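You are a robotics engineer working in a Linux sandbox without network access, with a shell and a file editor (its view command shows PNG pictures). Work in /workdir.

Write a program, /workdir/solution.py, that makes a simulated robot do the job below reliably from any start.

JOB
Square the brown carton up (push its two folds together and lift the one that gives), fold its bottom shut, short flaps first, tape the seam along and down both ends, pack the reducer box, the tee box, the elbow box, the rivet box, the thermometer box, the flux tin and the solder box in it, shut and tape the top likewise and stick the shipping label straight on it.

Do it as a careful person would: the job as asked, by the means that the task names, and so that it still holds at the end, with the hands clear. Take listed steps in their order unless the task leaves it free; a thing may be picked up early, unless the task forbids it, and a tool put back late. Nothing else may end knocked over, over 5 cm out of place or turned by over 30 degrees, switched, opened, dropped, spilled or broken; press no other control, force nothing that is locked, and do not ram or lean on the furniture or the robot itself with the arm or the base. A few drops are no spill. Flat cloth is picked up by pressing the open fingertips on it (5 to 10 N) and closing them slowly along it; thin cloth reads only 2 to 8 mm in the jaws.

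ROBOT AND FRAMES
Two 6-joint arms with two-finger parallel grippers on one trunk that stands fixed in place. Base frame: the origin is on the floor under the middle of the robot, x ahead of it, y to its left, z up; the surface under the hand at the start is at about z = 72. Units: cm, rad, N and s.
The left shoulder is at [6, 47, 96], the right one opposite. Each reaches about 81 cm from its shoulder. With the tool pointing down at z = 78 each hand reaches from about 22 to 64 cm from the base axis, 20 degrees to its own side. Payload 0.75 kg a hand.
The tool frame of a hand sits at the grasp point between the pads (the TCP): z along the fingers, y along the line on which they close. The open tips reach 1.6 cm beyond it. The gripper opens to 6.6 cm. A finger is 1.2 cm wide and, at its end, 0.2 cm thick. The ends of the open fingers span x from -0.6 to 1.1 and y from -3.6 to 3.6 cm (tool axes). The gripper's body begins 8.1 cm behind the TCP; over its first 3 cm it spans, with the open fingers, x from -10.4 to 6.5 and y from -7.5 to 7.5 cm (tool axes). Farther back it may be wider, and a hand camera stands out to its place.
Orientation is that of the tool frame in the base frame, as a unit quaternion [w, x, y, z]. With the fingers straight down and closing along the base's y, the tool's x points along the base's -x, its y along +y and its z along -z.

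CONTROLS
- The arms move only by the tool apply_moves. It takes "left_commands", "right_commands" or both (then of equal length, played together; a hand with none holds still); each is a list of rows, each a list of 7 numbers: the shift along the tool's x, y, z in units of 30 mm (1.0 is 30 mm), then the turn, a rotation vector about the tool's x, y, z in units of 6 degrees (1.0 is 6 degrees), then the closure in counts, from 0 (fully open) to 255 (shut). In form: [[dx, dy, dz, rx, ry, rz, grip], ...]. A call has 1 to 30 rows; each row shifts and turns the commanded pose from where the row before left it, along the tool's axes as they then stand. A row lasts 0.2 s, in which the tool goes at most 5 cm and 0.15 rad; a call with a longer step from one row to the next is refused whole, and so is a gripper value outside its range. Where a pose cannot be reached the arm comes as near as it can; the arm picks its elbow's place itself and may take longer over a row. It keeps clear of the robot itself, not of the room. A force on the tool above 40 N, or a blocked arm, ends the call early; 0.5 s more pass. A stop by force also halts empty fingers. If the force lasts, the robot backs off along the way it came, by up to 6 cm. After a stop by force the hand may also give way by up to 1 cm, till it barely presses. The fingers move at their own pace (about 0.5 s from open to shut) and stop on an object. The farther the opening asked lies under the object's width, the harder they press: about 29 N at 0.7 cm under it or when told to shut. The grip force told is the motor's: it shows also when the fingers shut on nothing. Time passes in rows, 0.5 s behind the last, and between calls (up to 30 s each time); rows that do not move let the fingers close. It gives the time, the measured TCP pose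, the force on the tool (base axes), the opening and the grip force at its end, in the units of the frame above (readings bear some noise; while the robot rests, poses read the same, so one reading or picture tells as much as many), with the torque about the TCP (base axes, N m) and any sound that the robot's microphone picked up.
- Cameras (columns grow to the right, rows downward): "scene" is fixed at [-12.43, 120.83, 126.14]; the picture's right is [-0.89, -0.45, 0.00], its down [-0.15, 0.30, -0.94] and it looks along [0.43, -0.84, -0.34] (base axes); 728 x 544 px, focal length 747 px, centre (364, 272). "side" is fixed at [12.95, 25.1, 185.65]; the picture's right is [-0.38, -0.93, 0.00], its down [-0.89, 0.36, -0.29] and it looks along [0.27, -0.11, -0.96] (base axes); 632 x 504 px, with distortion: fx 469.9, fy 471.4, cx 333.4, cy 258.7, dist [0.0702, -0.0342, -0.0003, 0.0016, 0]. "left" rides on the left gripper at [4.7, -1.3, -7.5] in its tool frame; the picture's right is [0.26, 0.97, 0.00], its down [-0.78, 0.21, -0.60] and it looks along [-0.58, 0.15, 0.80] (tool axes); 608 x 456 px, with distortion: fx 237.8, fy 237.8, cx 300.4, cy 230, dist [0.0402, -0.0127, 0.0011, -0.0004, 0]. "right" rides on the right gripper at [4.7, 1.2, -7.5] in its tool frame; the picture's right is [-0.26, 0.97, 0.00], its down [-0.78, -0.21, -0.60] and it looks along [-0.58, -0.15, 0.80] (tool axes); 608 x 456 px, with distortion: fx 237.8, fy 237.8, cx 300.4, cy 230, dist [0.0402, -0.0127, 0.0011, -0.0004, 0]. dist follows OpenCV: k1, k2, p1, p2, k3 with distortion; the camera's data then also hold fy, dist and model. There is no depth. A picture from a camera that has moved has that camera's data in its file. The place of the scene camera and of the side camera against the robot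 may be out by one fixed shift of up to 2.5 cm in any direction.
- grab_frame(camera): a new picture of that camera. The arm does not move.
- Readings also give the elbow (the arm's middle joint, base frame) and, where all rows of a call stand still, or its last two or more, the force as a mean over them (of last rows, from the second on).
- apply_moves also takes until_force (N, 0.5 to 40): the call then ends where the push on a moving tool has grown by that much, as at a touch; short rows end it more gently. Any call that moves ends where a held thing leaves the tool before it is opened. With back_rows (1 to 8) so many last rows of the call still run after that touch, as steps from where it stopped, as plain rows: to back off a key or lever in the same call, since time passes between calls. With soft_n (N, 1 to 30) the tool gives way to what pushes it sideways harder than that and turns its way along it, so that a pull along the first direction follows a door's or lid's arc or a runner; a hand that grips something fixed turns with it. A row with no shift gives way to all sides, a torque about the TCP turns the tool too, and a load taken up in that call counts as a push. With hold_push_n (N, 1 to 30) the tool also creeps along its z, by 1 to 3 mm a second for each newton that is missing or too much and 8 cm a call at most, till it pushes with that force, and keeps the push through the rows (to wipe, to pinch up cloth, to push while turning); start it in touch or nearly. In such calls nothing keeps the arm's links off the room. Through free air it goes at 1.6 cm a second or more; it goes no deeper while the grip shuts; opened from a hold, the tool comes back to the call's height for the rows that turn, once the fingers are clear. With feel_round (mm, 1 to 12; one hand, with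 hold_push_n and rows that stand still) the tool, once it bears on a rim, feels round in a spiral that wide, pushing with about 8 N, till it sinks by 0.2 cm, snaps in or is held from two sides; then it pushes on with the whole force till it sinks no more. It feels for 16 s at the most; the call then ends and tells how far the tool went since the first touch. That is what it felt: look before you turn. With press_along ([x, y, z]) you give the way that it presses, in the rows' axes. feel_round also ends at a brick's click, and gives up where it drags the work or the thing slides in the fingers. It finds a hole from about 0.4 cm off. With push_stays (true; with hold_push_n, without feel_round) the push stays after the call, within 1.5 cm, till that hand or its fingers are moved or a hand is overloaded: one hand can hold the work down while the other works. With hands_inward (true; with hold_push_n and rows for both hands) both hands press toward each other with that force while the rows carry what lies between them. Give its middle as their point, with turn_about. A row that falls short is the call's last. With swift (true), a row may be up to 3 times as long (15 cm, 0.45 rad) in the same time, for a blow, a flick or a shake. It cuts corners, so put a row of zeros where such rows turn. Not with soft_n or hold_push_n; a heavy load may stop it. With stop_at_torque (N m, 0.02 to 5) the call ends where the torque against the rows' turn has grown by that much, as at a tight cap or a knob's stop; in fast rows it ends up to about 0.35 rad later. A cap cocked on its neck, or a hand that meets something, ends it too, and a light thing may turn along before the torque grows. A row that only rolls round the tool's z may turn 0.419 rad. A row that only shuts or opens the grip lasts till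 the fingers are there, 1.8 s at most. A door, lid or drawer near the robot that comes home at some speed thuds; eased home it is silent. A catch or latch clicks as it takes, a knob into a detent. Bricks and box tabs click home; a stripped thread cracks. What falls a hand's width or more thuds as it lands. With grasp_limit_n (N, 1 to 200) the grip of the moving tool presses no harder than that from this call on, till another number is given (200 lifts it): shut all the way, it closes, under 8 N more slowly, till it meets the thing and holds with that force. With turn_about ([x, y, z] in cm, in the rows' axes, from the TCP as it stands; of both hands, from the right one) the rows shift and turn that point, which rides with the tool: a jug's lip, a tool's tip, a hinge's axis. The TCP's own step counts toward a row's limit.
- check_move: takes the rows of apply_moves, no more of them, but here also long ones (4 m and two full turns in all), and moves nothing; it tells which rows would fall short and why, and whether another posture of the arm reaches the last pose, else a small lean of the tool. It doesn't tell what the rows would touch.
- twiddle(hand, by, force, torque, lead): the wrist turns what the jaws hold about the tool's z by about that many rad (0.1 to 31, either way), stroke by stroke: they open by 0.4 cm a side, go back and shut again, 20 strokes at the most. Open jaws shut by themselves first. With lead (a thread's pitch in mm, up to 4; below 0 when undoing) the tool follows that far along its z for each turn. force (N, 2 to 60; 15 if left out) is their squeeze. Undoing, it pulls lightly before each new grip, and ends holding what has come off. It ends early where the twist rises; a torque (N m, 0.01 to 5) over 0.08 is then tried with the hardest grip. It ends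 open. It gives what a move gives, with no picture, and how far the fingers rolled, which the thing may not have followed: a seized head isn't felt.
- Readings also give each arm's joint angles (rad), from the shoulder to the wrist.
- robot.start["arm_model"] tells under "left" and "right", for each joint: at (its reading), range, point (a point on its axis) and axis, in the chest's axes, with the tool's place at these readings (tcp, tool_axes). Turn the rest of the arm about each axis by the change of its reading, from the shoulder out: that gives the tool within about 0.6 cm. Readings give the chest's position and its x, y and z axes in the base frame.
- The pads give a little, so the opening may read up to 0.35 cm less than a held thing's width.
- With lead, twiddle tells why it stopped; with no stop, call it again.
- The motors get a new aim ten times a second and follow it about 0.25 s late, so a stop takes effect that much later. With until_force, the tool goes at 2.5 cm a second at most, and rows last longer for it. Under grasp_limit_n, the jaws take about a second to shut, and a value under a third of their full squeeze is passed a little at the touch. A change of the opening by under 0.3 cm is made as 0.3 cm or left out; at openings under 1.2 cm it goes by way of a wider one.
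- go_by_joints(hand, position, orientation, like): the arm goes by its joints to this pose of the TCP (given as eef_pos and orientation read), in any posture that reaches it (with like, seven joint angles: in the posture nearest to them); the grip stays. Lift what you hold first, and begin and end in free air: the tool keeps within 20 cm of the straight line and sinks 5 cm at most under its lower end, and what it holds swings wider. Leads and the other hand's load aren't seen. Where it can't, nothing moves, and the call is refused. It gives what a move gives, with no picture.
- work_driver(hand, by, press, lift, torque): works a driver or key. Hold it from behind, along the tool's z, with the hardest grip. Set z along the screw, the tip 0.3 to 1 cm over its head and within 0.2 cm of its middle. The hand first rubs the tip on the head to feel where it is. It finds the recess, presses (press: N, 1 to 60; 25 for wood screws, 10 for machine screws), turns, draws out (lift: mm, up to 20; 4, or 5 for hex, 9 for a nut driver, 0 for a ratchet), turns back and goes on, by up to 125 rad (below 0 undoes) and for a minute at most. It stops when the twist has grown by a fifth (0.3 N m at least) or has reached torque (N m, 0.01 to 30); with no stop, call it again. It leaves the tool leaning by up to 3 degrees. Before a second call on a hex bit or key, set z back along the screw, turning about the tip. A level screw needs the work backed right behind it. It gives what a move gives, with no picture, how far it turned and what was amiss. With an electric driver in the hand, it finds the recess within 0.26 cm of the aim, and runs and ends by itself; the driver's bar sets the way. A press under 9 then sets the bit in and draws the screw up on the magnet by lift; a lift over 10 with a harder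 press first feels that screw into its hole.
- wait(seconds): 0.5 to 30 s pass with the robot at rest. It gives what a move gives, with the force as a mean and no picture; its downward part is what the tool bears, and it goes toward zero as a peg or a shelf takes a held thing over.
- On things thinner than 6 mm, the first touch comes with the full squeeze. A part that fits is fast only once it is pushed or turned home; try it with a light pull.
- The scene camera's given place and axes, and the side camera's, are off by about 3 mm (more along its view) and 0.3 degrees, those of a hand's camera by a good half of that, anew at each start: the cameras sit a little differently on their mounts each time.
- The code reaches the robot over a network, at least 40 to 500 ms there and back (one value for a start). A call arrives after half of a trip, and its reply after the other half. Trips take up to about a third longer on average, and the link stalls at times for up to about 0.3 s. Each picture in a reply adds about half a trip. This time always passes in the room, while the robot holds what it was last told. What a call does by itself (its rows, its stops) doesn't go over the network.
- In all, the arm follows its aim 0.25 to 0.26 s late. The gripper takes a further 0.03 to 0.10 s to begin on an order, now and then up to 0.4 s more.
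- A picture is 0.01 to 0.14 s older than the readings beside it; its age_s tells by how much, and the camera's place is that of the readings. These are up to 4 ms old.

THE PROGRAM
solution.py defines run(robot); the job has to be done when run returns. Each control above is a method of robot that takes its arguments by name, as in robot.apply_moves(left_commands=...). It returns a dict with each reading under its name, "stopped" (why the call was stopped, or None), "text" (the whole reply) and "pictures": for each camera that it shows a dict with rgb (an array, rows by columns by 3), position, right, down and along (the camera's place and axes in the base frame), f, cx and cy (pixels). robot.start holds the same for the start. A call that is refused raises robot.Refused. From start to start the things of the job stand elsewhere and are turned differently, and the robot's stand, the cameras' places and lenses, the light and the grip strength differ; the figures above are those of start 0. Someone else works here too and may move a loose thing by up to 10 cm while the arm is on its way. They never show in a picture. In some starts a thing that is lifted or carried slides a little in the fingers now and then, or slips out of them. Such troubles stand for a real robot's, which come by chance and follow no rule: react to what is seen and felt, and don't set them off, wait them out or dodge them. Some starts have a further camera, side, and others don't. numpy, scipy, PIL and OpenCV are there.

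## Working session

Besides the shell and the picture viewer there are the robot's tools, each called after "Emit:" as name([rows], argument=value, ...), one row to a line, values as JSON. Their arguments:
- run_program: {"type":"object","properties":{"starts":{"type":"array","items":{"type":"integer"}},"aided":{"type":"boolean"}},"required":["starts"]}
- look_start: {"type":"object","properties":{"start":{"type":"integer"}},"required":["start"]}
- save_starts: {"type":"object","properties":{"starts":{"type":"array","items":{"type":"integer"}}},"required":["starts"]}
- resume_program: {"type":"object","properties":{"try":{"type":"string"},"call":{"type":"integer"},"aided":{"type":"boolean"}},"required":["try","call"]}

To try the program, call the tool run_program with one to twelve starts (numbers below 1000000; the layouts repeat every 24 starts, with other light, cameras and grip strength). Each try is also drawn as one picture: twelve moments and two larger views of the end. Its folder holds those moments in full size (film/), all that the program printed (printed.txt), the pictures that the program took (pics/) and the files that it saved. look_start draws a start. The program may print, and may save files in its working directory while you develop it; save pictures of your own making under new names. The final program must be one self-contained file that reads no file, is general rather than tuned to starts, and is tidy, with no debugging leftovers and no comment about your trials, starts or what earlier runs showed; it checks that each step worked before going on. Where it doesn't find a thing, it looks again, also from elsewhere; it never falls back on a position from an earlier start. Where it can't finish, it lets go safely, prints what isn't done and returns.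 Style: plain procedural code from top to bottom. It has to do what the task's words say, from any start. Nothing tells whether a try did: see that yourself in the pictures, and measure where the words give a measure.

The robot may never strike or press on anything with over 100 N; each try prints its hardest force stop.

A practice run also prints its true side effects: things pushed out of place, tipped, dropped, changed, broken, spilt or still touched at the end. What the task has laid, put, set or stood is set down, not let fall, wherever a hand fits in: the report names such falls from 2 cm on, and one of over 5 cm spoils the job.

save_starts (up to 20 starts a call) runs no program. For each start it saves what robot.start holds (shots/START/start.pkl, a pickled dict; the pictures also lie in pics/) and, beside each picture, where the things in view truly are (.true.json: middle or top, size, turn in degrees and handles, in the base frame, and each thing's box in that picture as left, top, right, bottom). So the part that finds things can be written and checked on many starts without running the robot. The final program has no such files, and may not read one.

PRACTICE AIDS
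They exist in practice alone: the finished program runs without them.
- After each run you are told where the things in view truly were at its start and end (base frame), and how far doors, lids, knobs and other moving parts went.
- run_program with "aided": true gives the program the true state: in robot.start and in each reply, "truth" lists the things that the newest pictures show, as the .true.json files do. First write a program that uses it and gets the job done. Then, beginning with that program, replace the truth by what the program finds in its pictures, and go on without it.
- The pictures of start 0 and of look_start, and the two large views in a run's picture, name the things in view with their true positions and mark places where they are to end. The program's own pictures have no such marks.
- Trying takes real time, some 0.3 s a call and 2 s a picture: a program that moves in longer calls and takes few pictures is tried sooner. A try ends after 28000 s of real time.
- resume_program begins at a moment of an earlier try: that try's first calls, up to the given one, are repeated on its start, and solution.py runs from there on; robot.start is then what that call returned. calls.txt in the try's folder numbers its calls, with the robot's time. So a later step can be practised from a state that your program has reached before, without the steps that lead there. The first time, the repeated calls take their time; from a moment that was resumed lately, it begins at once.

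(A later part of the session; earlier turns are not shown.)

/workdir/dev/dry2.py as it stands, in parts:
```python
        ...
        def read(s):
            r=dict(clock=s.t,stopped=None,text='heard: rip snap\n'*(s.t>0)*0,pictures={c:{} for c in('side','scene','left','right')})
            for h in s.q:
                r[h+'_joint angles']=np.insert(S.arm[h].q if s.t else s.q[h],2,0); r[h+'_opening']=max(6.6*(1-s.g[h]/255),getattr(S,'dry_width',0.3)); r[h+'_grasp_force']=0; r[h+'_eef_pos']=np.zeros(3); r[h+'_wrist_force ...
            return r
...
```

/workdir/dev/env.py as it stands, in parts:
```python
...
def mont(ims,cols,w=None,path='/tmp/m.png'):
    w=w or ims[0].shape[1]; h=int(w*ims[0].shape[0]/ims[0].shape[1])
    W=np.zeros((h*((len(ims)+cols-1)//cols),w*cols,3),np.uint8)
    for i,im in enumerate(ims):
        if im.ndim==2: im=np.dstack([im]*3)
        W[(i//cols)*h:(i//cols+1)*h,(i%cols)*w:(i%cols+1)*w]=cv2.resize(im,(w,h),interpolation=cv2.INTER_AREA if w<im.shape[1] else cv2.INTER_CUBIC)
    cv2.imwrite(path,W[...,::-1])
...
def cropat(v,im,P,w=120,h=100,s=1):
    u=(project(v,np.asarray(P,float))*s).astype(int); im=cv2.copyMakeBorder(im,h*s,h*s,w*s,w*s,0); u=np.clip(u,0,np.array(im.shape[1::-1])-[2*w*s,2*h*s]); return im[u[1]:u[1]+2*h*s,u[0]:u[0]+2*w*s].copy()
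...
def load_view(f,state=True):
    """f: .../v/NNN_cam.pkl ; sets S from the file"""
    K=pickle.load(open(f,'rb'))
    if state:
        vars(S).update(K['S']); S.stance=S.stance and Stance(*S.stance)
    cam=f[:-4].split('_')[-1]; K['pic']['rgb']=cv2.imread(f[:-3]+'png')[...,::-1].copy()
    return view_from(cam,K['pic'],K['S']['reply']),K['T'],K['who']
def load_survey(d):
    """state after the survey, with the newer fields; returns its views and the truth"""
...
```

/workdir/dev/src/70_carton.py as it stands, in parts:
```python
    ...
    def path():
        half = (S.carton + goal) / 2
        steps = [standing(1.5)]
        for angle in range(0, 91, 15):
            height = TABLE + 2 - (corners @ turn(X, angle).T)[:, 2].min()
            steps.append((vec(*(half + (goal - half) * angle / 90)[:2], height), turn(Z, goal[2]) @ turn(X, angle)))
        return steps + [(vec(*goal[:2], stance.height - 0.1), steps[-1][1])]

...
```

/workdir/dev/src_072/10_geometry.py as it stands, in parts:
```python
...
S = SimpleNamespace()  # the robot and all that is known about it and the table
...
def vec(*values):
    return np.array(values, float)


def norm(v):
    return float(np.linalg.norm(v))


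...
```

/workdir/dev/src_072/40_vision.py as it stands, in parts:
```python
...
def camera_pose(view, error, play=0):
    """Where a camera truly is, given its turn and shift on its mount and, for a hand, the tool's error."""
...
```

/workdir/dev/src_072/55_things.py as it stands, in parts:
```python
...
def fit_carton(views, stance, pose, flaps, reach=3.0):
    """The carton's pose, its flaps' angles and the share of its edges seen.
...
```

```bash
cd /workdir && cat dev/src/40_vision.py dev/src/55_things.py
```

```text
# ---------------------------------------------------------------- pictures

def view_from(camera, picture, reply):
    """A picture with its camera's pose and the images that the searches work on."""
    view = SimpleNamespace(camera=camera, picture=picture, R=np.column_stack(
        [picture["right"], picture["down"], picture["along"]]), t=np.array(picture["position"], float))
    view.told, view.reply = (view.R, view.t), reply
    if camera in HANDS:
        view.q = joints_in(reply, camera)
        p, R = tool_pose(camera, view.q)
        view.told = R.T @ view.R, R.T @ (view.t - p)
    view.R, view.t = camera_pose(view, S.errors[camera])
    red, green, blue = cv2.split(np.log(cv2.GaussianBlur(picture["rgb"].astype(np.float32), (0, 0), 1.0) + 4))
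    view.light, view.warmth = (red + green + blue) / 3, red - blue
    view.green = green - 0.6 * red - 0.4 * blue
    sharp = np.log(picture["rgb"].astype(np.float32).mean(2) + 4)
    view.grain = cv2.GaussianBlur(np.abs(sharp - cv2.GaussianBlur(sharp, (0, 0), 1.2)), (0, 0), 0.9)
    dark = (picture["rgb"].max(2) < 55).astype(np.uint8)
    view.dark = cv2.dilate(dark, np.ones((5, 5), np.uint8)) > 0
    return view


def look(camera):
    return view_from(camera, S.robot.grab_frame(camera=camera)["pictures"][camera], S.reply)


def camera_pose(view, error, play=0):
    """Where a camera truly is, given its turn and shift on its mount and, for a hand, the tool's error."""
    R, t = view.told[0] @ rotation(error[:3]), view.told[1] + error[3:6]
    if view.camera not in HANDS:
        return R, t
    p, tool = tool_pose(view.camera, view.q + joint_offsets(view.camera, error) + play)
    return tool @ R, p + tool @ t


def project(view, points, pose=None):
    """Pixels of points; those outside the lens's field land far outside the picture."""
    R, t = pose or (view.R, view.t)
    local = (points - t) @ R
    depth = np.maximum(local[..., 2], 1e-3)
    x, y = local[..., 0] / depth, local[..., 1] / depth
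    c = view.picture
    k1, k2, p1, p2, k3 = c.get("dist", np.zeros(5))
    r2 = np.minimum(x * x + y * y, 3.0)
    gain = 1 + r2 * (k1 + r2 * (k2 + r2 * k3))
    u = x * gain + 2 * p1 * x * y + p2 * (r2 + 2 * x * x)
    v = y * gain + 2 * p2 * x * y + p1 * (r2 + 2 * y * y)
    pixels = np.stack([c["f"] * u + c["cx"], c.get("fy", c["f"]) * v + c["cy"]], -1)
    return np.where(local[..., 2:] > 1, np.clip(pixels, -5000, 5000), -5000)


def sample(image, pixels):
    """The image's values at the pixels; NaN outside it."""
    rows = pixels.reshape(-1, pixels.shape[-2], 2).astype(np.float32)
    values = [cv2.remap(image, part, None, cv2.INTER_LINEAR, borderValue=(np.nan,) * 4)
              for part in np.array_split(rows, len(rows) // 30000 + 1)]
    return np.concatenate(values).reshape(pixels.shape[:-1] + image.shape[2:])


def across(view, points, tangents, pose=None):
    """Pixels of points on edges, and unit vectors across these edges in the picture."""
    pixels = project(view, points, pose)
    along = project(view, points + 0.1 * tangents, pose) - pixels
    normals = np.stack([-along[..., 1], along[..., 0]], -1)
    return pixels, normals / (np.linalg.norm(normals, axis=-1, keepdims=True) + 1e-9)


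def line(a, b, spacing=1.0):
    """Rows along an edge, short of its ends: point, tangent, and the side on which card lies if that is known."""
    a, b = np.asarray(a, float), np.asarray(b, float)
    count = max(2, int(round(norm(b - a) / spacing)))
    return np.array([np.r_[a + (b - a) * (i + 0.5) / count, unit(b - a), 0] for i in range(count)])


def edges_at(edges, pose):
    return placed(edges[:, :3], pose), edges[:, 3:6] @ turn(Z, pose[2]).T


def slopes(image):
    return [cv2.Sobel(image.astype(np.float32), -1, *order, scale=1 / 8) for order in ((1, 0), (0, 1))]


def edge_image(view, blur):
    """Per pixel: the doubled direction across its edge, as long as that edge is clear, and the way into card."""
    doubled, strength = 0, 0
    for image in (view.light, 0.6 * view.warmth, 1.5 * view.green):
        dx, dy = slopes(image - cv2.GaussianBlur(image, (0, 0), 3))
        doubled, strength = doubled + np.dstack([dx * dx - dy * dy, 2 * dx * dy]), strength + dx * dx + dy * dy
    strongest = cv2.dilate(strength, np.ones((5, 5), np.uint8))
    edges = doubled / (strongest[..., None] + 0.02 ** 2) * np.hypot(1, 1.3 * blur)
    _, warmth, green = S.wood[view.camera]
    card = np.clip((view.green - green) / 0.04, 0, 1) * np.clip((view.warmth - warmth + 0.25) / 0.15, 0, 1)
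    inward = np.dstack(slopes(card)) * 2.5 * np.hypot(1.5, blur)
    return cv2.GaussianBlur(np.dstack([edges, inward]).astype(np.float32), (0, 0), blur)


def block_faces(low, high):
    """The top and the sides of a block, each as a corner and two sides."""
    low, high = vec(*low), vec(*high)
    dx, dy, dz = np.diag(high - low)
    return [(high, -dx, -dy), (high, -dx, -dz), (high, -dy, -dz), (low, dx, dz), (low, dy, dz)]


def rims(faces, spacing=1.0):
    sides = [(a, a + step) for o, u, v in faces for a, step in ((o, u), (o, v), (o + u, v), (o + v, u))]
    return np.unique(np.vstack([line(a, b, spacing) for a, b in sides]).round(2), axis=0)


def ring(middle, radius, spacing=0.7):
    corners = [vec(*middle) + radius * heading(a) for a in np.linspace(0, 360, int(np.pi * radius / spacing) + 1)]
    return np.vstack([line(a, b, spacing) for a, b in zip(corners, corners[1:])])


def hidden(points, faces, eye, margin):
    """Whether the eye's ray to each point meets a face at least the margin before it."""
    rays = points - eye
    met = np.zeros(len(points), bool)
    for o, u, v in faces:
        to_face = np.linalg.inv(np.column_stack([u, v, unit(np.cross(u, v))]))
        start, step = to_face @ (eye - o), rays @ to_face.T
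        share = -start[2] / (step[:, 2] + 1e-9)
        inside = (np.abs(start[:2] + share[:, None] * step[:, :2] - 0.5) < 0.51).all(1)
        met |= inside & (share > 0) & ((1 - share) * np.linalg.norm(rays, axis=1) > margin)
    return met


def in_sight(edges, faces, eye):
    return edges[~hidden(edges[:, :3], faces, eye, 0.7)]


def card_edges(edges, faces, eye):
    """The edges in sight of a thing of card, with the side on which it lies for those that outline it."""
    edges = in_sight(edges, faces, eye)
    side = np.cross(edges[:, :3] - eye, edges[:, 3:6])
    side *= 0.6 / (np.linalg.norm(side, axis=1, keepdims=True) + 1e-9)
    edges[:, 6] = np.subtract(*[1.0 * hidden(edges[:, :3] + way * side, faces, eye, -99) for way in (1, -1)])
    return edges


def search(views, parts_for, pose, reach, swing, step):
    """Tries poses round the given one for the best fit of a thing's edges to the pictures.

    parts_for(eye) lists the thing's parts as seen from there, each as a list of the shapes it may take.
    Returns the pose, the number of each part's shape, and the share of the edges that was seen.
    """
    shifts = grid(span(reach, step), span(reach, step), [0])
    sights = []
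    for view in views:
        parts = parts_for((view.t - vec(pose[0], pose[1], 0)) @ turn(Z, pose[2]))
        shapes = [shape for part in parts for shape in part]
        edges = np.vstack(shapes)
        points, tangents = edges_at(edges, pose)
        rays = (points - view.t) / np.linalg.norm(points - view.t, axis=1, keepdims=True)
        broadside = np.linalg.norm(np.cross(rays, tangents), axis=1, keepdims=True)
        owner = broadside * np.repeat(np.eye(len(shapes)), [len(shape) for shape in shapes], 0)
        blur = 0.5 + 0.4 * step * view.picture["f"] / norm(view.t - vec(pose[0], pose[1], TABLE))
        sights.append((view, edges, owner, edge_image(view, blur)))
    cuts = np.cumsum([len(part) for part in parts])[:-1]
    best = (-np.inf,)
    for yaw in pose[2] + span(swing, 4 * step):
        score, count = 0, 0
        for view, edges, owner, image in sights:
            points, tangents = edges_at(edges, (pose[0], pose[1], yaw))
            nx, ny = across(view, points, tangents)[1].T
            seen = sample(image, project(view, points + shifts[:, None]))
            edge = np.maximum(seen[..., 0] * (nx * nx - ny * ny) + seen[..., 1] * 2 * nx * ny, 0)
            outline = np.clip((seen[..., 2] * nx + seen[..., 3] * ny) * edges[:, 6], -0.2, 1)
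            score = score + np.nan_to_num(edge + outline - 0.15) @ owner
            count = count + np.isfinite(edge[len(edge) // 2]) @ owner
        scores = np.split(score, cuts, 1)
        total = sum(part.max(1) for part in scores)
        i = total.argmax()
        if total[i] > best[0]:
            chosen = [int(part[i].argmax()) for part in scores]
            share = 0.15 + total[i] / max(1, sum(part[k] for part, k in zip(np.split(count, cuts), chosen)))
            best = (total[i], vec(pose[0] + shifts[i, 0], pose[1] + shifts[i, 1], yaw), chosen, float(share))
    return best[1:]


def locate(views, edges_for, pose, reach=1.5, swing=6):
    """The pose of a rigid thing near the given one, and the share of its edges that was seen."""
    pose = search(views, lambda eye: [[edges_for(eye)]], pose, reach, swing, 0.3)[0]
    pose, _, share = search(views, lambda eye: [[edges_for(eye)]], pose, 0.4, min(swing, 2), 0.1)
    return pose, share


def silhouette(view, points):
    """1 where the picture shows the convex body with these corners."""
    mask = np.zeros(view.light.shape, np.uint8)
    cv2.fillConvexPoly(mask, cv2.convexHull(np.int32(16 * project(view, points))), 255, cv2.LINE_AA, 4)
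    return mask / np.float32(255)


def robot_in(view):
    """Where a fixed camera's picture shows the robot's own arms."""
    bodies = []
    for hand in HANDS if view.camera not in HANDS else ():
        q = joints_in(view.reply, hand) + joint_offsets(hand, S.errors[hand])
        p, R = tool_pose(hand, q)
        parts = [finger_points(view.reply[hand + "_opening"])] + [block_points(low - vec(1, 1, 1), high + vec(1, 1, 1))
                                                                 for low, high in HAND_PARTS[hand]]
        joints = SHOULDER[hand], elbow_of(hand, q), p - HAND_LENGTH * R[:, 2]
        bodies += [p + part @ R.T for part in parts]
        bodies += [np.vstack([a + 3.5 * CORNERS, b + 3.5 * CORNERS]) for a, b in zip(joints, joints[1:])]
    return sum((silhouette(view, body) for body in bodies), np.zeros(view.light.shape)) > 0

# ---------------------------------------------------------------- finding the things

# The carton is 24 x 17 inside. Its pose is that of its middle, with the azimuth of its seam toward the left end.
HALF_LENGTH, HALF_WIDTH, HALF_HEIGHT, FLAP, CARD = 12.0, 8.5, 5.05, 8.5, 0.35
# A stance: the turn about the seam, the length below the walls, the middle's z and the angle at the left fold.
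Stance = namedtuple("Stance", "tilt skirt height fold", defaults=(90,))
LYING = Stance(-90, FLAP, TABLE + HALF_WIDTH + CARD)
BOTTOM_UP = Stance(0, FLAP, TABLE + FLAP + HALF_HEIGHT)
HALF_TURNED = Stance(-90, CARD, TABLE + HALF_WIDTH + CARD)
UPRIGHT = Stance(0, CARD, TABLE + CARD + HALF_HEIGHT)
FLAP_SIDES = ((X, HALF_LENGTH, HALF_WIDTH, CARD), (-X, HALF_LENGTH, HALF_WIDTH, CARD),
              (-Y, HALF_WIDTH, HALF_LENGTH, 0), (Y, HALF_WIDTH, HALF_LENGTH, 0))  # left, right, back, front


def carton_faces(stance, angles):
    """The four walls, then the four upper flaps folded in by these angles."""
    walls, flaps = [], []
    for (out, far, half, lower), angle in zip(FLAP_SIDES, angles):
        along = np.cross(Z, out)
        walls.append((out * (far + CARD) - along * (half + 0.2) + (HALF_HEIGHT - lower) * Z,
                      2 * (half + 0.2) * along, (lower - 2 * HALF_HEIGHT - stance.skirt) * Z))
        hinge = out * far + (HALF_HEIGHT - lower) * Z + 0.25 * (out * cos(angle) + Z * sin(angle))
        flaps.append((hinge - along * (half - 0.1), 2 * (half - 0.1) * along, FLAP * (Z * cos(angle) - out * sin(angle))))
    shear = np.column_stack([X, Y, sin(stance.fold) * Z - cos(stance.fold) * X])
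    axes, middle = shear @ turn(X, stance.tilt), (TABLE + CARD) * Z + shear[:, 2] * (stance.height - TABLE - CARD)
    return [(axes @ o + middle, axes @ u, axes @ v) for o, u, v in walls + flaps]


def carton_parts(stance, angles, choices, eye):
    """The edges in sight of the walls, and of each flap at each of the angles that it may have."""
    faces = carton_faces(stance, angles)
    walls = [edge for o, u, v in faces[:4] for edge in (line(o, o + v), line(o + v, o + u + v))]
    parts = [[card_edges(np.vstack(walls), faces, eye)]]
    for i, choice in enumerate(choices):
        parts.append([])
        for angle in choice:
            o, u, v = carton_faces(stance, [angle] * 4)[4 + i]
            edges = [line(o, o + v), line(o + u, o + u + v), line(o + v, o + u + v)]
            hinge = [line(faces[i][0], faces[i][0] + faces[i][1])]
            broad = abs(unit(np.cross(u, v)) @ unit(o + u / 2 - eye)) > 0.15
            covered = i < 2 and min(angles[2:]) > 80
            edges = hinge if covered else edges + hinge * int(angle > 22 and broad)
            parts[-1].append(card_edges(np.vstack(edges), faces[:4 + i] + faces[5 + i:] + [(o, u, v)], eye))
    return parts


def cut_edge_angle(views, stance, pose, side, least, most):
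    """A flap's angle, from where the zigzag of its cut edge shows."""
    def zigzag(angle):
        o, u, v = carton_faces(stance, [angle] * 4)[4 + side]
        points = placed(line(o + v, o + u + v, 0.5)[:, :3], pose)
        return sum(np.percentile(np.nan_to_num(sample(view.grain, project(view, points))), 35) for view in views)
    return max(np.arange(least, most + 1, 2.0), key=zigzag)


def fit_carton(views, stance, pose, flaps, reach=3.0):
    """The carton's pose, its flaps' angles and the share of its edges seen.

    Each flap is given by its angle, or by the least and the greatest that it may have.
    """
    choices = [np.arange(f[0], f[1] + 1, 4.0) if np.ndim(f) else [f] for f in flaps]
    angles = [np.mean(f) for f in flaps]
    for reach, swing, step in ((reach, 3 + 2 * reach, 0.4 + reach / 30), (1, 3, 0.25), (0.3, 1.2, 0.1)):
        pose, chosen, share = search(views, lambda eye: carton_parts(stance, angles, choices, eye), pose, reach, swing, step)
        angles = [choice[k] for choice, k in zip(choices, chosen[1:])]
        if step < 0.5:
            choices = [a + span(4, 2) if len(choice) > 1 else choice for a, choice in zip(angles, choices)]
    angles[2:] = [cut_edge_angle(views, stance, pose, side, *flaps[side]) if np.ndim(flaps[side]) else flaps[side] for side in (2, 3)]
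    return pose, angles, share


# Colours as light, warmth and green, measured from those of the table or of the boards.
FROM_WOOD = [("blue", -0.1, -0.87, 0.1), ("green", -0.15, -0.42, 0.28), ("yellow", -0.03, 0.4, 0.23),
             ("red", -0.05, 0.15, -0.2), ("red", -0.45, 0.55, -0.45), ("white", 0.33, -0.38, 0.02),
             ("orange", -0.15, 0.5, 0.02), ("brown", 0, 0, 0.02), ("brown", -0.45, 0.05, 0.02)]
FROM_BOARD = [("black", -0.05, 0.02, -0.06), ("black", -0.35, 0.02, -0.06), ("black", -0.8, 0, -0.05),
              ("board", 0.05, 0, 0), ("board", -0.25, 0, 0.01)]
ITEMS = {"reducer box": ("blue", 7.2, 4.6, 4.0), "tee box": ("green", 7.0, 4.4, 3.2),
         "elbow box": ("yellow", 6.6, 4.2, 2.8), "rivet box": ("red", 5.2, 3.6, 2.6),
         "thermometer box": ("white", 7.4, 4.4, 3.0), "flux tin": ("orange", 4.4, 4.4, 2.8),
         "solder box": ("black", 4.8, 4.4, 3.6)}


def coloured(view, colour):
    """1 where the picture has this colour, and NaN where the robot is in the way."""
    image = np.dstack([view.light, view.warmth, view.green])
    known = [(name, ground[view.camera] + values) for ground, colours in ((S.wood, FROM_WOOD), (S.board, FROM_BOARD))
             for name, *values in colours]
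    gaps = [(((image - np.float32(values)) * np.float32([1, 1, 3])) ** 2).sum(2) for _, values in known]
    alike = np.float32([name == colour for name, _ in known])[np.argmin(gaps, 0)]
    return np.where(robot_in(view), np.float32("nan"), alike)


def near(place, reach):
    return np.linalg.norm(MAP[..., :2] - place[:2], axis=-1) < reach


def is_round(name, size):
    return name == "flux tin" and size[0] == size[1]


def item_edges(name, size, level, eye):
    length, width, height = size
    if is_round(name, size):
        return ring((0, 0, level + height), width / 2, 0.3)
    faces = block_faces((-length / 2, -width / 2, level), (length / 2, width / 2, level + height))
    return in_sight(rims(faces, 0.4), faces, eye)


def find_item(name, size, views, place, reach):
    """The pose of an item within reach of a place, and how surely it is there (1 is sure)."""
    length, width, height = size
    images = {id(view): coloured(view, ITEMS[name][0]) for view in views}
    top, foot = (from_above(views, lambda view: images[id(view)], BOARD + up) for up in (height - 0.2, 0.3))
    likeness = top * (0.55 + 0.45 * np.nan_to_num(foot, nan=1))
    pose, score = find_rectangle(likeness, (length, width), range(0, 180, 6), near(place, reach), 1.2)
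    if score < 0.1:
        return pose, 0
    edges = partial(item_edges, name, size, level_at(pose))
    swing, quarters = (0, [0]) if is_round(name, size) else (45 if length - width < 1 else 15, [0, 90])
    pose, share = max((locate(views, edges, pose + (0, 0, quarter), 0.9, swing) for quarter in quarters), key=lambda fit: fit[1])
    note("   found", name, size, pose, round(score, 2), round(share, 2))  #D
    return pose, 2 * np.sqrt(score * max(share, 0))


# The gun's own axes run along its handle to the roller, toward its roll, and along the roller.
ROLLER, ROLL, HANDLE = vec(14.2, -5.1, 0), vec(3.8, 0.9, 0), vec(-9.15, -1.8, 0)
GUN_LIES = BOARD + 2.9


def gun_edges(eye):
    handle = [line(vec(-15, side, GUN_LIES + 1.5), vec(-4, side, GUN_LIES + 1.5), 0.5) for side in (-2.9, -0.7)]
    return np.vstack([ring(ROLL + (GUN_LIES + 2.6) * Z, radius, 0.5) for radius in (5.35, 3.3)] + handle)


def find_gun(views, place, reach):
    """The pose of the tape gun lying on its side within reach of a place, or None."""
    red = from_above(views, partial(coloured, colour="red"), GUN_LIES + 1)
    pose, score = find_rectangle(red, (12, 2.6), range(-60, 75, 4), near(place[:2] + HANDLE[:2], reach), 1.2)
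    if score < 0.4:
        return None
    pose[:2] = placed(-HANDLE, pose)[:2]
    pose, share = locate(views, gun_edges, pose, 2.1, 8)
    note("   found gun", pose, round(score, 2), round(share, 2))  #D
    return pose if share > 0.3 else None


LABEL_SIZE, LABEL_LIES = vec(11.4, 7.6), BOARD + 7.5


def find_label(views, place, reach, height):
    """The pose of the label at this height within reach of a place, or None."""
    white = from_above(views, partial(coloured, colour="white"), height)
    pose, score = find_rectangle(white, LABEL_SIZE, place[2] + span(48, 4), near(place, reach), 1.0)
    if score < 0.3:
        return None
    edges = rims(block_faces((*-LABEL_SIZE / 2, height - 1), (*LABEL_SIZE / 2, height))[:1], 0.5)
    pose, share = locate(views, lambda eye: edges, pose, 1.2, 6)
    note("   found label", pose, round(score, 2), round(share, 2))  #D
    return pose if share > 0.3 else None
```

```bash
cd /workdir && cat dev/env.py dev/v.py | head -120; cat dev/devtools.py | head -200
```

```text
# offline environment: all source parts + helpers
import glob,pickle,time,sys
for _f in sorted(glob.glob('/workdir/dev/src/*.py')): exec(compile(open(_f).read(),_f,'exec'))
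np.set_printoptions(precision=2,suppress=True,linewidth=170)
def note(*a): print(*a)
def noerr(): S.errors={c:np.zeros(12 if c in HANDS else 6) for c in('left','right','side','scene')}
def mont(ims,cols,w=None,path='/tmp/m.png'):
    w=w or ims[0].shape[1]; h=int(w*ims[0].shape[0]/ims[0].shape[1])
    W=np.zeros((h*((len(ims)+cols-1)//cols),w*cols,3),np.uint8)
    for i,im in enumerate(ims):
        if im.ndim==2: im=np.dstack([im]*3)
        W[(i//cols)*h:(i//cols+1)*h,(i%cols)*w:(i%cols+1)*w]=cv2.resize(im,(w,h),interpolation=cv2.INTER_AREA if w<im.shape[1] else cv2.INTER_CUBIC)
    cv2.imwrite(path,W[...,::-1])
def dots(view,P,col=(255,0,255),im=None,s=1):
    if im is None: im=cv2.resize(view.picture['rgb'],None,fx=s,fy=s,interpolation=cv2.INTER_CUBIC)
    for u in (project(view,np.asarray(P))+0.5)*s-0.5: cv2.circle(im,tuple(np.int32(u*16)),14,col,-1,cv2.LINE_AA,4)
    return im
def survey_views(s):
    L=pickle.load(open(f'/workdir/runs/064_start{s}/survey.pkl','rb')); T={}; V=[]
    r0=pickle.load(open(f'/workdir/shots/{s}/start.pkl','rb'))
    for c,p,r in L:
        T.update({t['name']:t for t in r['truth']}); rep={}
        if c in HANDS:
            Rc,tc=view_from(c,r0['pictures'][c],r0).told; R=np.column_stack([p['right'],p['down'],p['along']])@Rc.T
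            rep={c+'_joint angles':np.insert(postures(c,p['position']-R@tc,R)[0],2,0)}
        V.append(view_from(c,p,rep))
    return V,T
import json
def loadpic(f):
    c=json.load(open(f[:-3]+'json')); c['rgb']=cv2.imread(f)[...,::-1].copy(); return c
def cropat(v,im,P,w=120,h=100,s=1):
    u=(project(v,np.asarray(P,float))*s).astype(int); im=cv2.copyMakeBorder(im,h*s,h*s,w*s,w*s,0); u=np.clip(u,0,np.array(im.shape[1::-1])-[2*w*s,2*h*s]); return im[u[1]:u[1]+2*h*s,u[0]:u[0]+2*w*s].copy()
def carton_dots(v,stance,pose,angles,s=2):
    F=carton_faces(stance,angles); eye=(v.t-vec(*pose[:2],0))@turn(Z,pose[2]); return dots(v,edges_at(in_sight(rims(F),F,eye),pose)[0],s=s)
def load_view(f,state=True):
    """f: .../v/NNN_cam.pkl ; sets S from the file"""
    K=pickle.load(open(f,'rb'))
    if state:
        vars(S).update(K['S']); S.stance=S.stance and Stance(*S.stance)
    cam=f[:-4].split('_')[-1]; K['pic']['rgb']=cv2.imread(f[:-3]+'png')[...,::-1].copy()
    return view_from(cam,K['pic'],K['S']['reply']),K['T'],K['who']
def load_survey(d):
    """state after the survey, with the newer fields; returns its views and the truth"""
    K=pickle.load(open(glob.glob(d+'/ck/01_*')[0],'rb')); vars(S).update(K['S']); S.stance=None
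    fs=[f for f in sorted(glob.glob(d+'/v/*.pkl')) if pickle.load(open(f,'rb'))['who'].startswith('survey')]
    V=[load_view(f,False)[0] for f in fs]; th=[S.things[k] for k in FLAT_THINGS]; S.board={}
    for c in {v.camera for v in V}: S.board[c]=table_colours([v for v in V if v.camera==c],th)[1]
    S.sizes={**{k:v[1:] for k,v in ITEMS.items()},**{k:v+(0,) for k,v in FLAT_THINGS.items()}}
    return V,K['T']
# v.py cols width run start n1 n2 ... (n or n:x,y,w): montage of the program's own pictures
import sys,glob,cv2,numpy as np
cols,w=int(sys.argv[1]),int(sys.argv[2]); out=[]; a=sys.argv[3:]; D=None
for t in a:
    if '_' in t and ':' not in t: r,s=t.split('_'); D=f'/workdir/runs/{r}_start{s}'; continue
    n,*c=t.split(':')
    f=(sorted(glob.glob(f'{D}/film/*'))[int(n[1:])] if n[0]=='f' else min(glob.glob(f'{D}/v/*.png'),key=lambda f:abs(int(f.split('/')[-1].split('_')[0])-int(n)))); im=cv2.imread(f)
    if c: x,y,k=map(int,c[0].split(',')); im=im[y:y+k*3//4,x:x+k]
    if f.endswith(('left.png','right.png')): im=im[::-1,::-1]
    im=cv2.resize(im,(w,w*3//4),interpolation=cv2.INTER_CUBIC if w>im.shape[1] else cv2.INTER_AREA); cv2.putText(im,D.split('/')[-1].replace('start','')+' '+f.split('/')[-1][:-4],(3,14),0,0.5,(255,0,255),1); out.append(im)
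while len(out)%cols: out.append(out[0]*0)
cv2.imwrite('/tmp/m.png',np.vstack([np.hstack(out[i:i+cols]) for i in range(0,len(out),cols)]))

# ---- development only
import pickle,glob,os,time,sys
np.set_printoptions(precision=1,suppress=True,linewidth=200,legacy='1.25')
DEV=SimpleNamespace(n=0,move=0,clock=0,T={},fresh=[],first=0,pic=0,t0=time.process_time(),dry=False)
def note(*a):
    with open('log.txt','a') as f: print(' '.join(' '.join(map(str,a)).replace('[ ','[').replace('. ',' ').replace('.]',']').split()).replace('[ ','['),file=f)
class Spy:
    def __init__(s,r): s.r=r; s.start=r.start; s.Refused=r.Refused; s.take(r.start)
    def take(s,g):
        if g.get('truth'):
            DEV.fresh=[t['name'].replace('brown carton ','') for t in g['truth']]; DEV.T.update(zip(DEV.fresh,g['truth']))
    def __getattr__(s,k):
        def f(**a):
            DEV.n+=1; g=getattr(s.r,k)(**a); s.take(g)
            if 'clock' in g: DEV.move,DEV.clock=DEV.n,g['clock']
            if k=='grab_frame' and not DEV.dry:
                c=a['camera']; DEV.pic+=1; os.makedirs('v',exist_ok=True); P=dict(g['pictures'][c]); cv2.imwrite(f'v/{DEV.n:03d}_{c}.png',P.pop('rgb')[...,::-1])
                pickle.dump(dict(pic=P,T={k:DEV.T[k] for k in DEV.fresh},S=state_of(),who=callers()),open(f'v/{DEV.n:03d}_{c}.pkl','wb'))
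            return g
        return f
def state_of():
    d={k:v for k,v in vars(S).items() if k!='robot'}; d['reply']={k:v for k,v in S.reply.items() if k not in('pictures','truth','arm_model')}; d.pop('view',0)
    d['stance']=S.stance and tuple(S.stance); d['arm']={h:SimpleNamespace(**{**vars(a),'put_back':None}) for h,a in S.arm.items()}; return d
def callers():
    f=sys._getframe(); out=[]
    while f: out.append((f.f_code.co_name,f.f_lineno)); f=f.f_back
    skip=('go_by_joints','callers','f','report','play','audit','move','travel','settle','set_fingers','flip_wrist','look','overview','peek','roll','see_carton','confirm_carton','compare_carton','run','<module>','<listcomp>')
    names=[n for n,l in out]; out=[o for o in out[:names.index('run') if 'run' in names else None] if o[0] not in skip]
    return f'{out[0][0]}:{out[0][1]}' if out else ''
def report(rows):
    s=f"[{DEV.n} {S.reply['clock']:.0f}] {callers()}"
    for h in rows:
        m,a=measured(h),aimed(h); s+=f" {h[0]} p{m.p} d{m.p-a.p} a{np.degrees(norm(rotvec_of(m.R@a.R.T))):.0f} F{np.round(S.reply[h+'_wrist_force'])} o{opening_of(h):.2f}"+(f" tz{100*m.R[:,2]@S.reply[h+'_wrist_torque']:.0f}" if len(S.arm[h].load)>1 else '')
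    if S.reply['stopped']: s+=' STOP '+S.reply['stopped'][11:110]
    for l in S.reply['text'].split('\n'):
        if 'out of reach' in l: s+=' SHORT '+l[:5]+l[57:170]
        if 'heard' in l: s+=' '+l
    note(s)
def audit(rows):
    if not S.things: return
    n=max(map(len,rows.values())); P={h:[Aim(*tool_pose(h,rows[h][min(i,len(rows[h])-1)].q)) if h in rows else aimed(h) for i in range(n)] for h in HANDS}
    for h,v in rows.items():
        pts=hand_points(h,v[-1].opening); o=HANDS[h=='left']; Q=np.array([r.q for r in v])-joint_offsets(h,S.errors[h]); m=np.minimum(Q-LOWEST,HIGHEST-Q)
        if m.min()<0.02: note(f'   LIMIT {callers()} {h} joint {m.min(0).argmin()+1} {m.min():.2f}')
        if np.abs(Q[:,4]).min()<0.1 and len(Q)>1: note(f'   SINGULAR {callers()} {h} {np.abs(Q[:,4]).min():.2f}')
        if Q[:,2].min()<0.3: note(f'   STRETCH {callers()} {h} {Q[:,2].min():.2f}')
        W=np.array([a.p-HAND_LENGTH*a.R[:,2] for a in P[h]]); w=gap_to_block(W,(-40,-65,0),(17,65,83))
        if w.min()<6: note(f'   BODY {callers()} {h}',W[w.argmin()],round(w.min(),1))
        G={k:room(pts,P[h],blocks_of([k])).min() for k in S.things if k!='carton'}; G['fixed']=room(pts,P[h],surroundings(S.things)[1:]).min()
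        G['hand']=min(room(pts,[a],hand_blocks(o,b))[0] for a,b in zip(P[h],P[o]))
        for k,g in G.items():
            if g<0.3 and not(k=='fixed' and S.arm[h].load and g>-4.5) and not(k=='label feeder' and g>-0.2 and 'label' in callers()) and not(k=='tape board' and 'gun' in callers()) and not(k=='tape gun' and callers().startswith('take_gun')) and not(k in ITEMS and g<-1.2 and callers().startswith('pack')): note(f'   CLEAR {callers()} {h} {k} {g:.1f}')
def true_carton():
    T,F=DEV.T,DEV.fresh
    if 'brown carton' not in T: return None
    c=T['brown carton']; C=vec(*c['centre']); ex=heading(c['yaw']); O=None
    if 'back wall' in F and 'brown carton' in F: O=(C+vec(*T['back wall']['centre']))/2
    elif 'left wall' in F and 'right wall' in F: O=(vec(*T['left wall']['centre'])+vec(*T['right wall']['centre']))/2
    elif 'left wall' in F: O=vec(*T['left wall']['centre'])+12.175*ex
    elif 'right wall' in F: O=vec(*T['right wall']['centre'])-12.175*ex
    return O,c['yaw']%180
def truth_line():
    return ' '.join(f"{k.replace(' flap','').replace('bottom','b').replace('top','t')}={DEV.T[k]['now']:.0f}" for k in sorted(DEV.fresh) if 'now' in DEV.T[k] and abs(DEV.T[k]['now'])>1.5 and k not in('back wall','right wall'))
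def peek(*cams):
    for c in cams: S.robot.grab_frame(camera=c)
    if DEV.fresh: note(f'   [{DEV.n}] truth',true_carton(),truth_line())
def compare_carton(pose,angles,share):
    t=true_carton() if DEV.fresh else None
    note(f'   [{DEV.n}] SEEN {callers()}',pose,np.round(angles),f'{share:.2f} moved',pose-S.carton,*(('err',vec(*(pose-t[0])[:2],wrap(pose[2]-t[1],180)),'z',round(t[0][2],2),truth_line()) if t and t[0] is not None else ()))
def compare_things():
    s=f'   [{DEV.n}] THINGS'
    for k,p in S.things.items():
        t=DEV.T.get({'carton':'brown carton','tape gun':'red tape gun','label feeder':'shipping label'}.get(k,k))
        if t and (k=='carton' or DEV.n<30):
            c=vec(*t['centre'])+8.5*heading(t['yaw'])*(k=='carton'); s+=f" {k.split()[0]}{vec(*(p-c)[:2],wrap(p[2]-t['yaw']-90*(k=='label feeder'),180))}"
    note(s,'missing',[k for k in ITEMS if k not in S.things])
def compare_grip(x):
    s=f'   [{DEV.n}] GRIP'
    if 'red tape gun' in DEV.fresh:
        t=DEV.T['red tape gun']; m=measured('right'); c=(vec(*t['centre'])-m.p)@m.R; d=(vec(*t['centre'])-t['handles'][0])@m.R
        s+=f" true centre {c} pivot {-np.degrees(np.arctan2(d[2],d[0])):.0f} twist {np.degrees(np.arctan2(d[1],d[0]))+10.9:.1f}"
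    note(s,'seen centre',gun_in_hand(S.seat).p,'x',x,'seat',S.seat); true_roller(True)
def true_roller(have=False):
    if DEV.dry or not have or 'red tape gun' not in DEV.fresh: return
    t=DEV.T['red tape gun']; c=vec(*t['centre']); d=unit(c-t['handles'][0]); R=measured('right').R
    n=unit(np.cross(d,-R[:,1])); a=np.arctan2(1.8,9.3); w=np.cross(n,d); u=d*np.cos(a)-w*np.sin(a); v=np.cross(n,u); r=c+14.2*u-5.1*v
    T=true_carton()
    if T and T[0] is not None: note('   TRUE roller',(r-T[0]-5.05*Z)@turn(Z,T[1]),'model',gun_point(ROLLER))
def probe():
    if DEV.dry or not DEV.T: return
    S.robot.grab_frame(camera='right')
    if 'red tape gun' in DEV.fresh:
        t=DEV.T['red tape gun']; d=(vec(*t['centre'])-t['handles'][0])@measured('right').R
        note('   PROBE twist',round(np.degrees(np.arctan2(d[1],d[0]))+10.9,1),'felt',round(S.seat[1],1),'pivot',round(-np.degrees(np.arctan2(d[2],d[0])))); true_roller(True)
def compare_gun(p):
    if 'red tape gun' in DEV.fresh: t=DEV.T['red tape gun']; note('   gun err',p-vec(*t['centre'][:2],t['yaw']))
def compare_item(k,p):
    if k in DEV.fresh: t=DEV.T[k]; note('   item err',k,vec(*(p[:2]-t['centre'][:2]),wrap(p[2]-t['yaw'],180)))
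def compare_packed(k):
    if DEV.T and not DEV.dry:
        peek('left'); note('   PACKED',[(n.split()[0],in_carton(vec(*DEV.T[n]['centre'])),round(wrap(DEV.T[n]['yaw']-S.carton[2],180)),round(DEV.T[n].get('tilt',0))) for n in ITEMS if n in DEV.fresh and n not in S.things][-3:])
def true_label():
    if 'shipping label' in DEV.fresh:
        t=DEV.T['shipping label']; note('   LABEL',in_carton(vec(*t['centre'])),'yaw',round(wrap(t['yaw']+90-true_carton()[1],180),1),'tilt',t.get('tilt'))
def checkpoint(number,words):
    if number==0 and S.robot.start['clock']>0:
        r=S.robot.start
        for f in sorted(glob.glob('/workdir/runs/*/ck/*.pkl'),key=os.path.getmtime)[::-1]:
            if f.endswith(f"_{r['clock']:.1f}.pkl"):
                K=pickle.load(open(f,'rb'))
                if np.abs(np.subtract(K['S']['reply']['left_eef_pos'],r['left_eef_pos'])).max()<0.5:
                    vars(S).update(K['S']); S.stance=S.stance and Stance(*S.stance); DEV.first,DEV.n,DEV.T=K['number'],K['move'],K['T']; DEV.move,DEV.clock=DEV.n,r['clock']
                    DEV.first=[w for w,_ in STEPS].index(K['words']) if K['words']!='end' else K['number']; note('RESUMED',f); break
        else: raise SystemExit('no checkpoint')
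    if number<DEV.first: return False
    note(f'CHECKPOINT {number} {words} call {DEV.move} cpu {time.process_time()-DEV.t0:.0f}')
    if not DEV.dry:
        os.makedirs('ck',exist_ok=True); pickle.dump(dict(S=state_of(),number=number,words=words,move=DEV.move,T=DEV.T),open(f'ck/{number:02d}_{DEV.move}_{DEV.clock:.1f}.pkl','wb'))
    return number<STOP_AT
```

```bash
cd /workdir/dev && cat > /tmp/a.py <<'E'
exec(open('/workdir/dev/env.py').read())
ims=[]
for n in (323,334,346,355):
    f=f'/workdir/runs/078_start16/v/{n}_side.pkl'
    v,T,who=load_view(f)
    c=T['brown carton']; print(n,who,S.carton,S.flaps)
    P=vec(33,5,82)
    ims.append(cropat(v,cv2.resize(v.picture['rgb'],None,fx=3,fy=3,interpolation=cv2.INTER_CUBIC),P,110,90,3))
mont(ims,2)
E
python3 /tmp/a.py
```

```text
323 fold_short_flaps:1567 [37.03  5.43 86.8 ] [90, 90, -10, -10]
334 hold_near_flap:1575 [37.03  5.53 87.8 ] [90, 90, 54, -10]
346 fold_short_flaps:1553 [33.78  5.68 82.8 ] [np.float64(82.0), np.float64(76.0), np.float64(30.0), -10]
355 fold_first_flaps:1611 [27.4   6.35 89.93] [np.float64(82.0), np.float64(76.0), np.float64(30.0), -10]
```

View /tmp/m.png

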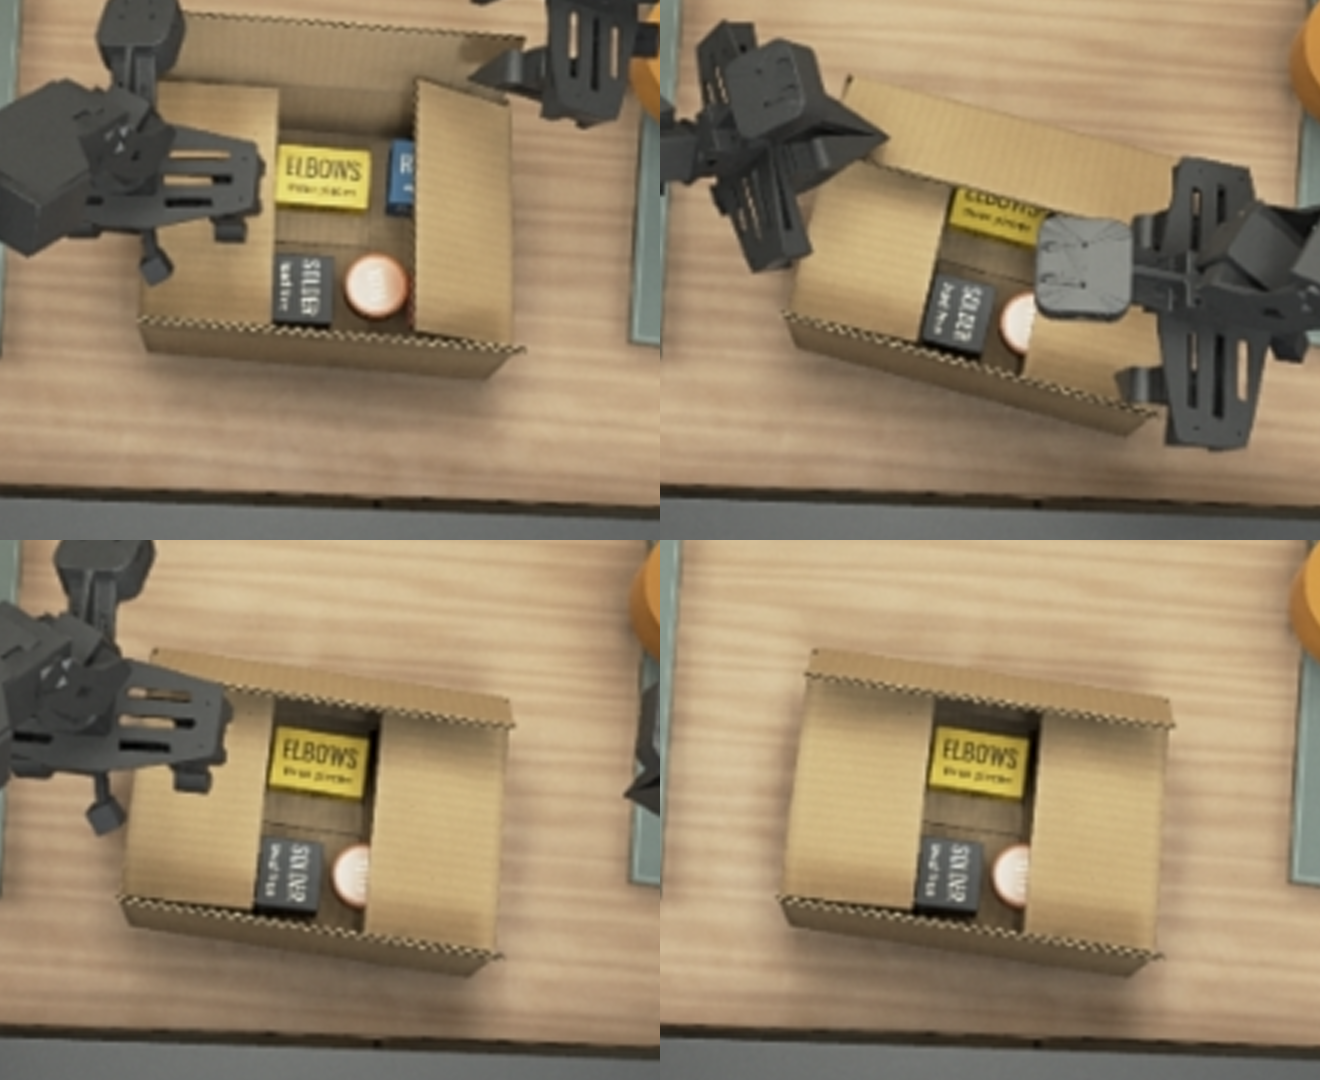

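```bash
cd /workdir/dev && ls ../runs | grep -E '^0(6[5-9]|7)' | tr '\n' ' '; cat > /tmp/a.py <<'E'
exec(open('/workdir/dev/env.py').read())
ims=[]
for d in ('078_start16','078_start11','078_start7','078_start20','077_start5','072_start2','070_start15','072_start16'):
    fs=[f for f in sorted(glob.glob(f'/workdir/runs/{d}/v/*_side.pkl'))]
    fs=[f for f in fs if pickle.load(open(f,'rb'))['who'].startswith('fold_short')]
    if not fs: continue
    v,T,who=load_view(fs[-1] if d!='078_start16' else '/workdir/runs/078_start16/v/355_side.pkl')
    _, warmth, green = S.wood[v.camera]
    card = np.clip((v.green - green) / 0.04, 0, 1) * np.clip((v.warmth - warmth + 0.25) / 0.15, 0, 1)
    P=vec(36,3,82)
    ims.append(cropat(v,v.picture['rgb'],P,160,120,1)); ims.append(cropat(v,np.uint8(255*card),P,160,120,1))
mont(ims,4,330)
E
python3 /tmp/a.py
```

```text
065_start16 065_start22 065_start4 065_start8 066_start16 066_start22 066_start4 066_start8 067_start15 067_start16 067_start2 067_start8 068_start15 068_start16 068_start2 068_start8 069_start8 070_start15 070_start16 070_start2 070_start8 071_start16 071_start2 071_start23 071_start8 072_start11 072_start16 072_start2 072_start5 073_start5 074_start5 075_start5 076_start5 077_start5 078_start11 078_start16 078_start20 078_start7 
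```

View /tmp/m.png

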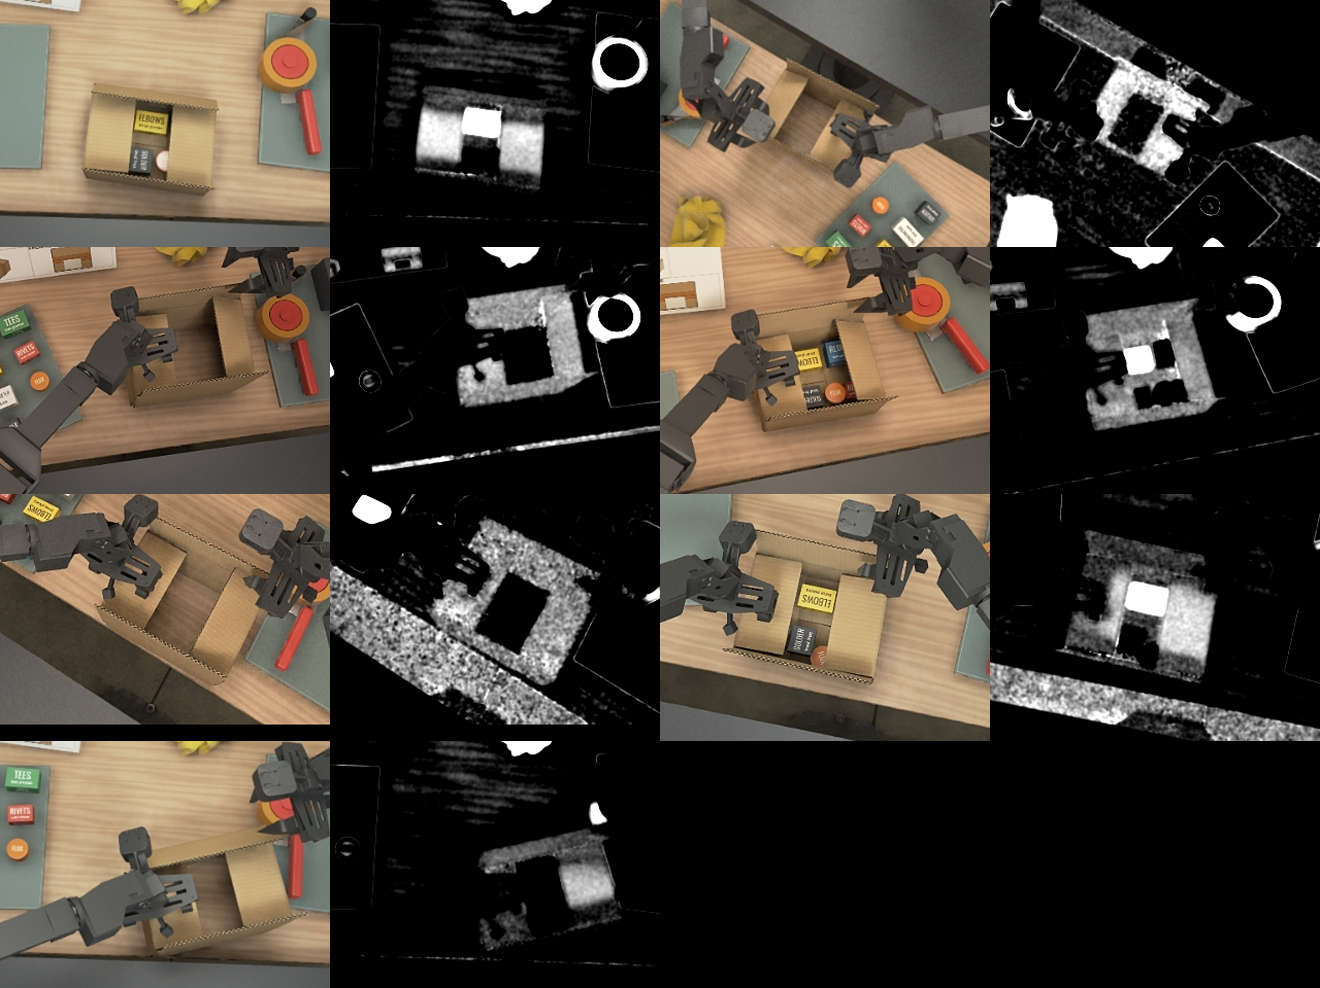

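```bash
cd /workdir/dev && cat > fitbench.py <<'E'
# fitbench.py mode : wide carton fits on saved pictures, from disturbed poses
import sys,os,re
os.environ['OMP_NUM_THREADS']='1'
exec(open('/workdir/dev/env.py').read())
cv2.setNumThreads(1)
def note(*a): pass
mode=sys.argv[1]; part=int(sys.argv[2]) if len(sys.argv)>2 else None
cases=[]
for d in sorted(glob.glob('/workdir/runs/07[0-9]_start*')+glob.glob('/workdir/runs/08*_start*')):
    if not glob.glob(d+'/ck/01_*') or not os.path.exists(d+'/log.txt'): continue
    for l in open(d+'/log.txt'):
        m=re.match(r'\[(\d+)\] SEEN (\S+) \[(.*?)\] \[(.*?)\] (\S+) moved \[.*?\] err \[(.*?)\]',l)
        if m and 'has_tipped' not in m[2] and os.path.exists(f'{d}/v/{int(m[1]):03d}_side.pkl'):
            p,a,e=[np.array(m[k].split(),float) for k in (3,4,6)]
            if norm(e[:2])>1.5 and not d.endswith('078_start16'): continue
            if norm(e[:2])>1.5 and int(m[1]) not in (346,): continue
            cases.append((d,int(m[1]),m[2],p-e,list(a)))
cases=[c for i,c in enumerate(cases) if i%3==0 or (c[0].endswith('078_start16') and c[1] in (343,346))]
if part is not None: cases=cases[part::2]
old_edge=edge_image; last=None
for i,(d,n,who,true,angles) in enumerate(cases):
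    rng=np.random.default_rng(n)
    if d!=last:
        V,_=load_survey(d); B=[v for v in V if v.camera=='side']; last=d
        flat=S.things['carton']
        for b in B: b.R,b.t=camera_pose(b,S.errors['side'])
        if mode!='old': bg=background_of(B) if 'background_of' in globals() else None
    v,T,_=load_view(f'{d}/v/{n:03d}_side.pkl')
    if mode!='old': S.background=bg
    start=true+np.r_[rng.uniform(-7,7,2),rng.uniform(-12,12)]
    t=time.time(); pose,ang,share=fit_carton([v],S.stance,start,angles,11); t=time.time()-t
    err=pose-true
    far=[fit_carton([v],S.stance,true+vec(dx,dy,0),angles,3)[2] for dx,dy in ((-7,0),(7,0),(0,7),(0,-7))]
    print(d[-11:],n,who.split(':')[0],'err',err,'share %.2f false %.2f t %.1f'%(share,max(far),t),'BAD'*(norm(err[:2])>1.5),flush=True)
E
(python3 fitbench.py old 0 > /tmp/o0.txt &  timeout 560 python3 fitbench.py old 1 > /tmp/o1.txt; wait); cat /tmp/o0.txt /tmp/o1.txt | wc -l; cat /tmp/o0.txt /tmp/o1.txt | awk '{s=$(NF-4-($NF=="BAD")); f=$(NF-2-($NF=="BAD")); if (s-f<0.1 || $NF=="BAD") print}' | head -40
```

```text
102
070_start15 195 pack err [-0.24  0.16  0.28] share 0.47 false 0.38 t 0.3 
070_start15 327 run_tape err [-0.38  0.08  0.64] share 0.43 false 0.36 t 0.4 
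071_start16 177 run_tape err [-0.35 -0.06 -1.84] share 0.40 false 0.34 t 0.3 
072_start16 215 fold_short_flaps err [-0.58  0.03 -1.27] share 0.38 false 0.32 t 0.3 
078_start16 215 spread_long_flaps err [ 0.14 -0.12  0.2 ] share 0.28 false 0.33 t 0.3 
078_start16 343 fold_first_flaps err [-6.35  0.16  6.62] share 0.43 false 0.51 t 0.3 BAD
/078_start7 285 spread_long_flaps err [ 0.23 -0.06  0.41] share 0.42 false 0.41 t 0.3 
070_start15 300 turn_for_taping err [-0.53 -0.08  0.98] share 0.40 false 0.31 t 0.4 
070_start16 63 tip_over err [-5.96 16.86 -1.55] share 0.44 false 0.41 t 0.2 BAD
071_start16 106 fold_short_flaps err [-0.05 -0.05 -0.92] share 0.42 false 0.34 t 0.3 
072_start16 146 fold_short_flaps err [ 0.27 -0.16 -2.8 ] share 0.38 false 0.29 t 0.4 
078_start16 249 pack err [-0.1  -0.04  0.28] share 0.45 false 0.37 t 0.3 
078_start16 323 fold_short_flaps err [-9.63  0.19  2.77] share 0.34 false 0.34 t 0.3 BAD
078_start16 346 fold_short_flaps err [-6.49  0.21  6.9 ] share 0.44 false 0.44 t 0.4 BAD
078_start20 367 run_tape err [-0.18 -0.31 -0.68] share 0.38 false 0.31 t 0.3 
```

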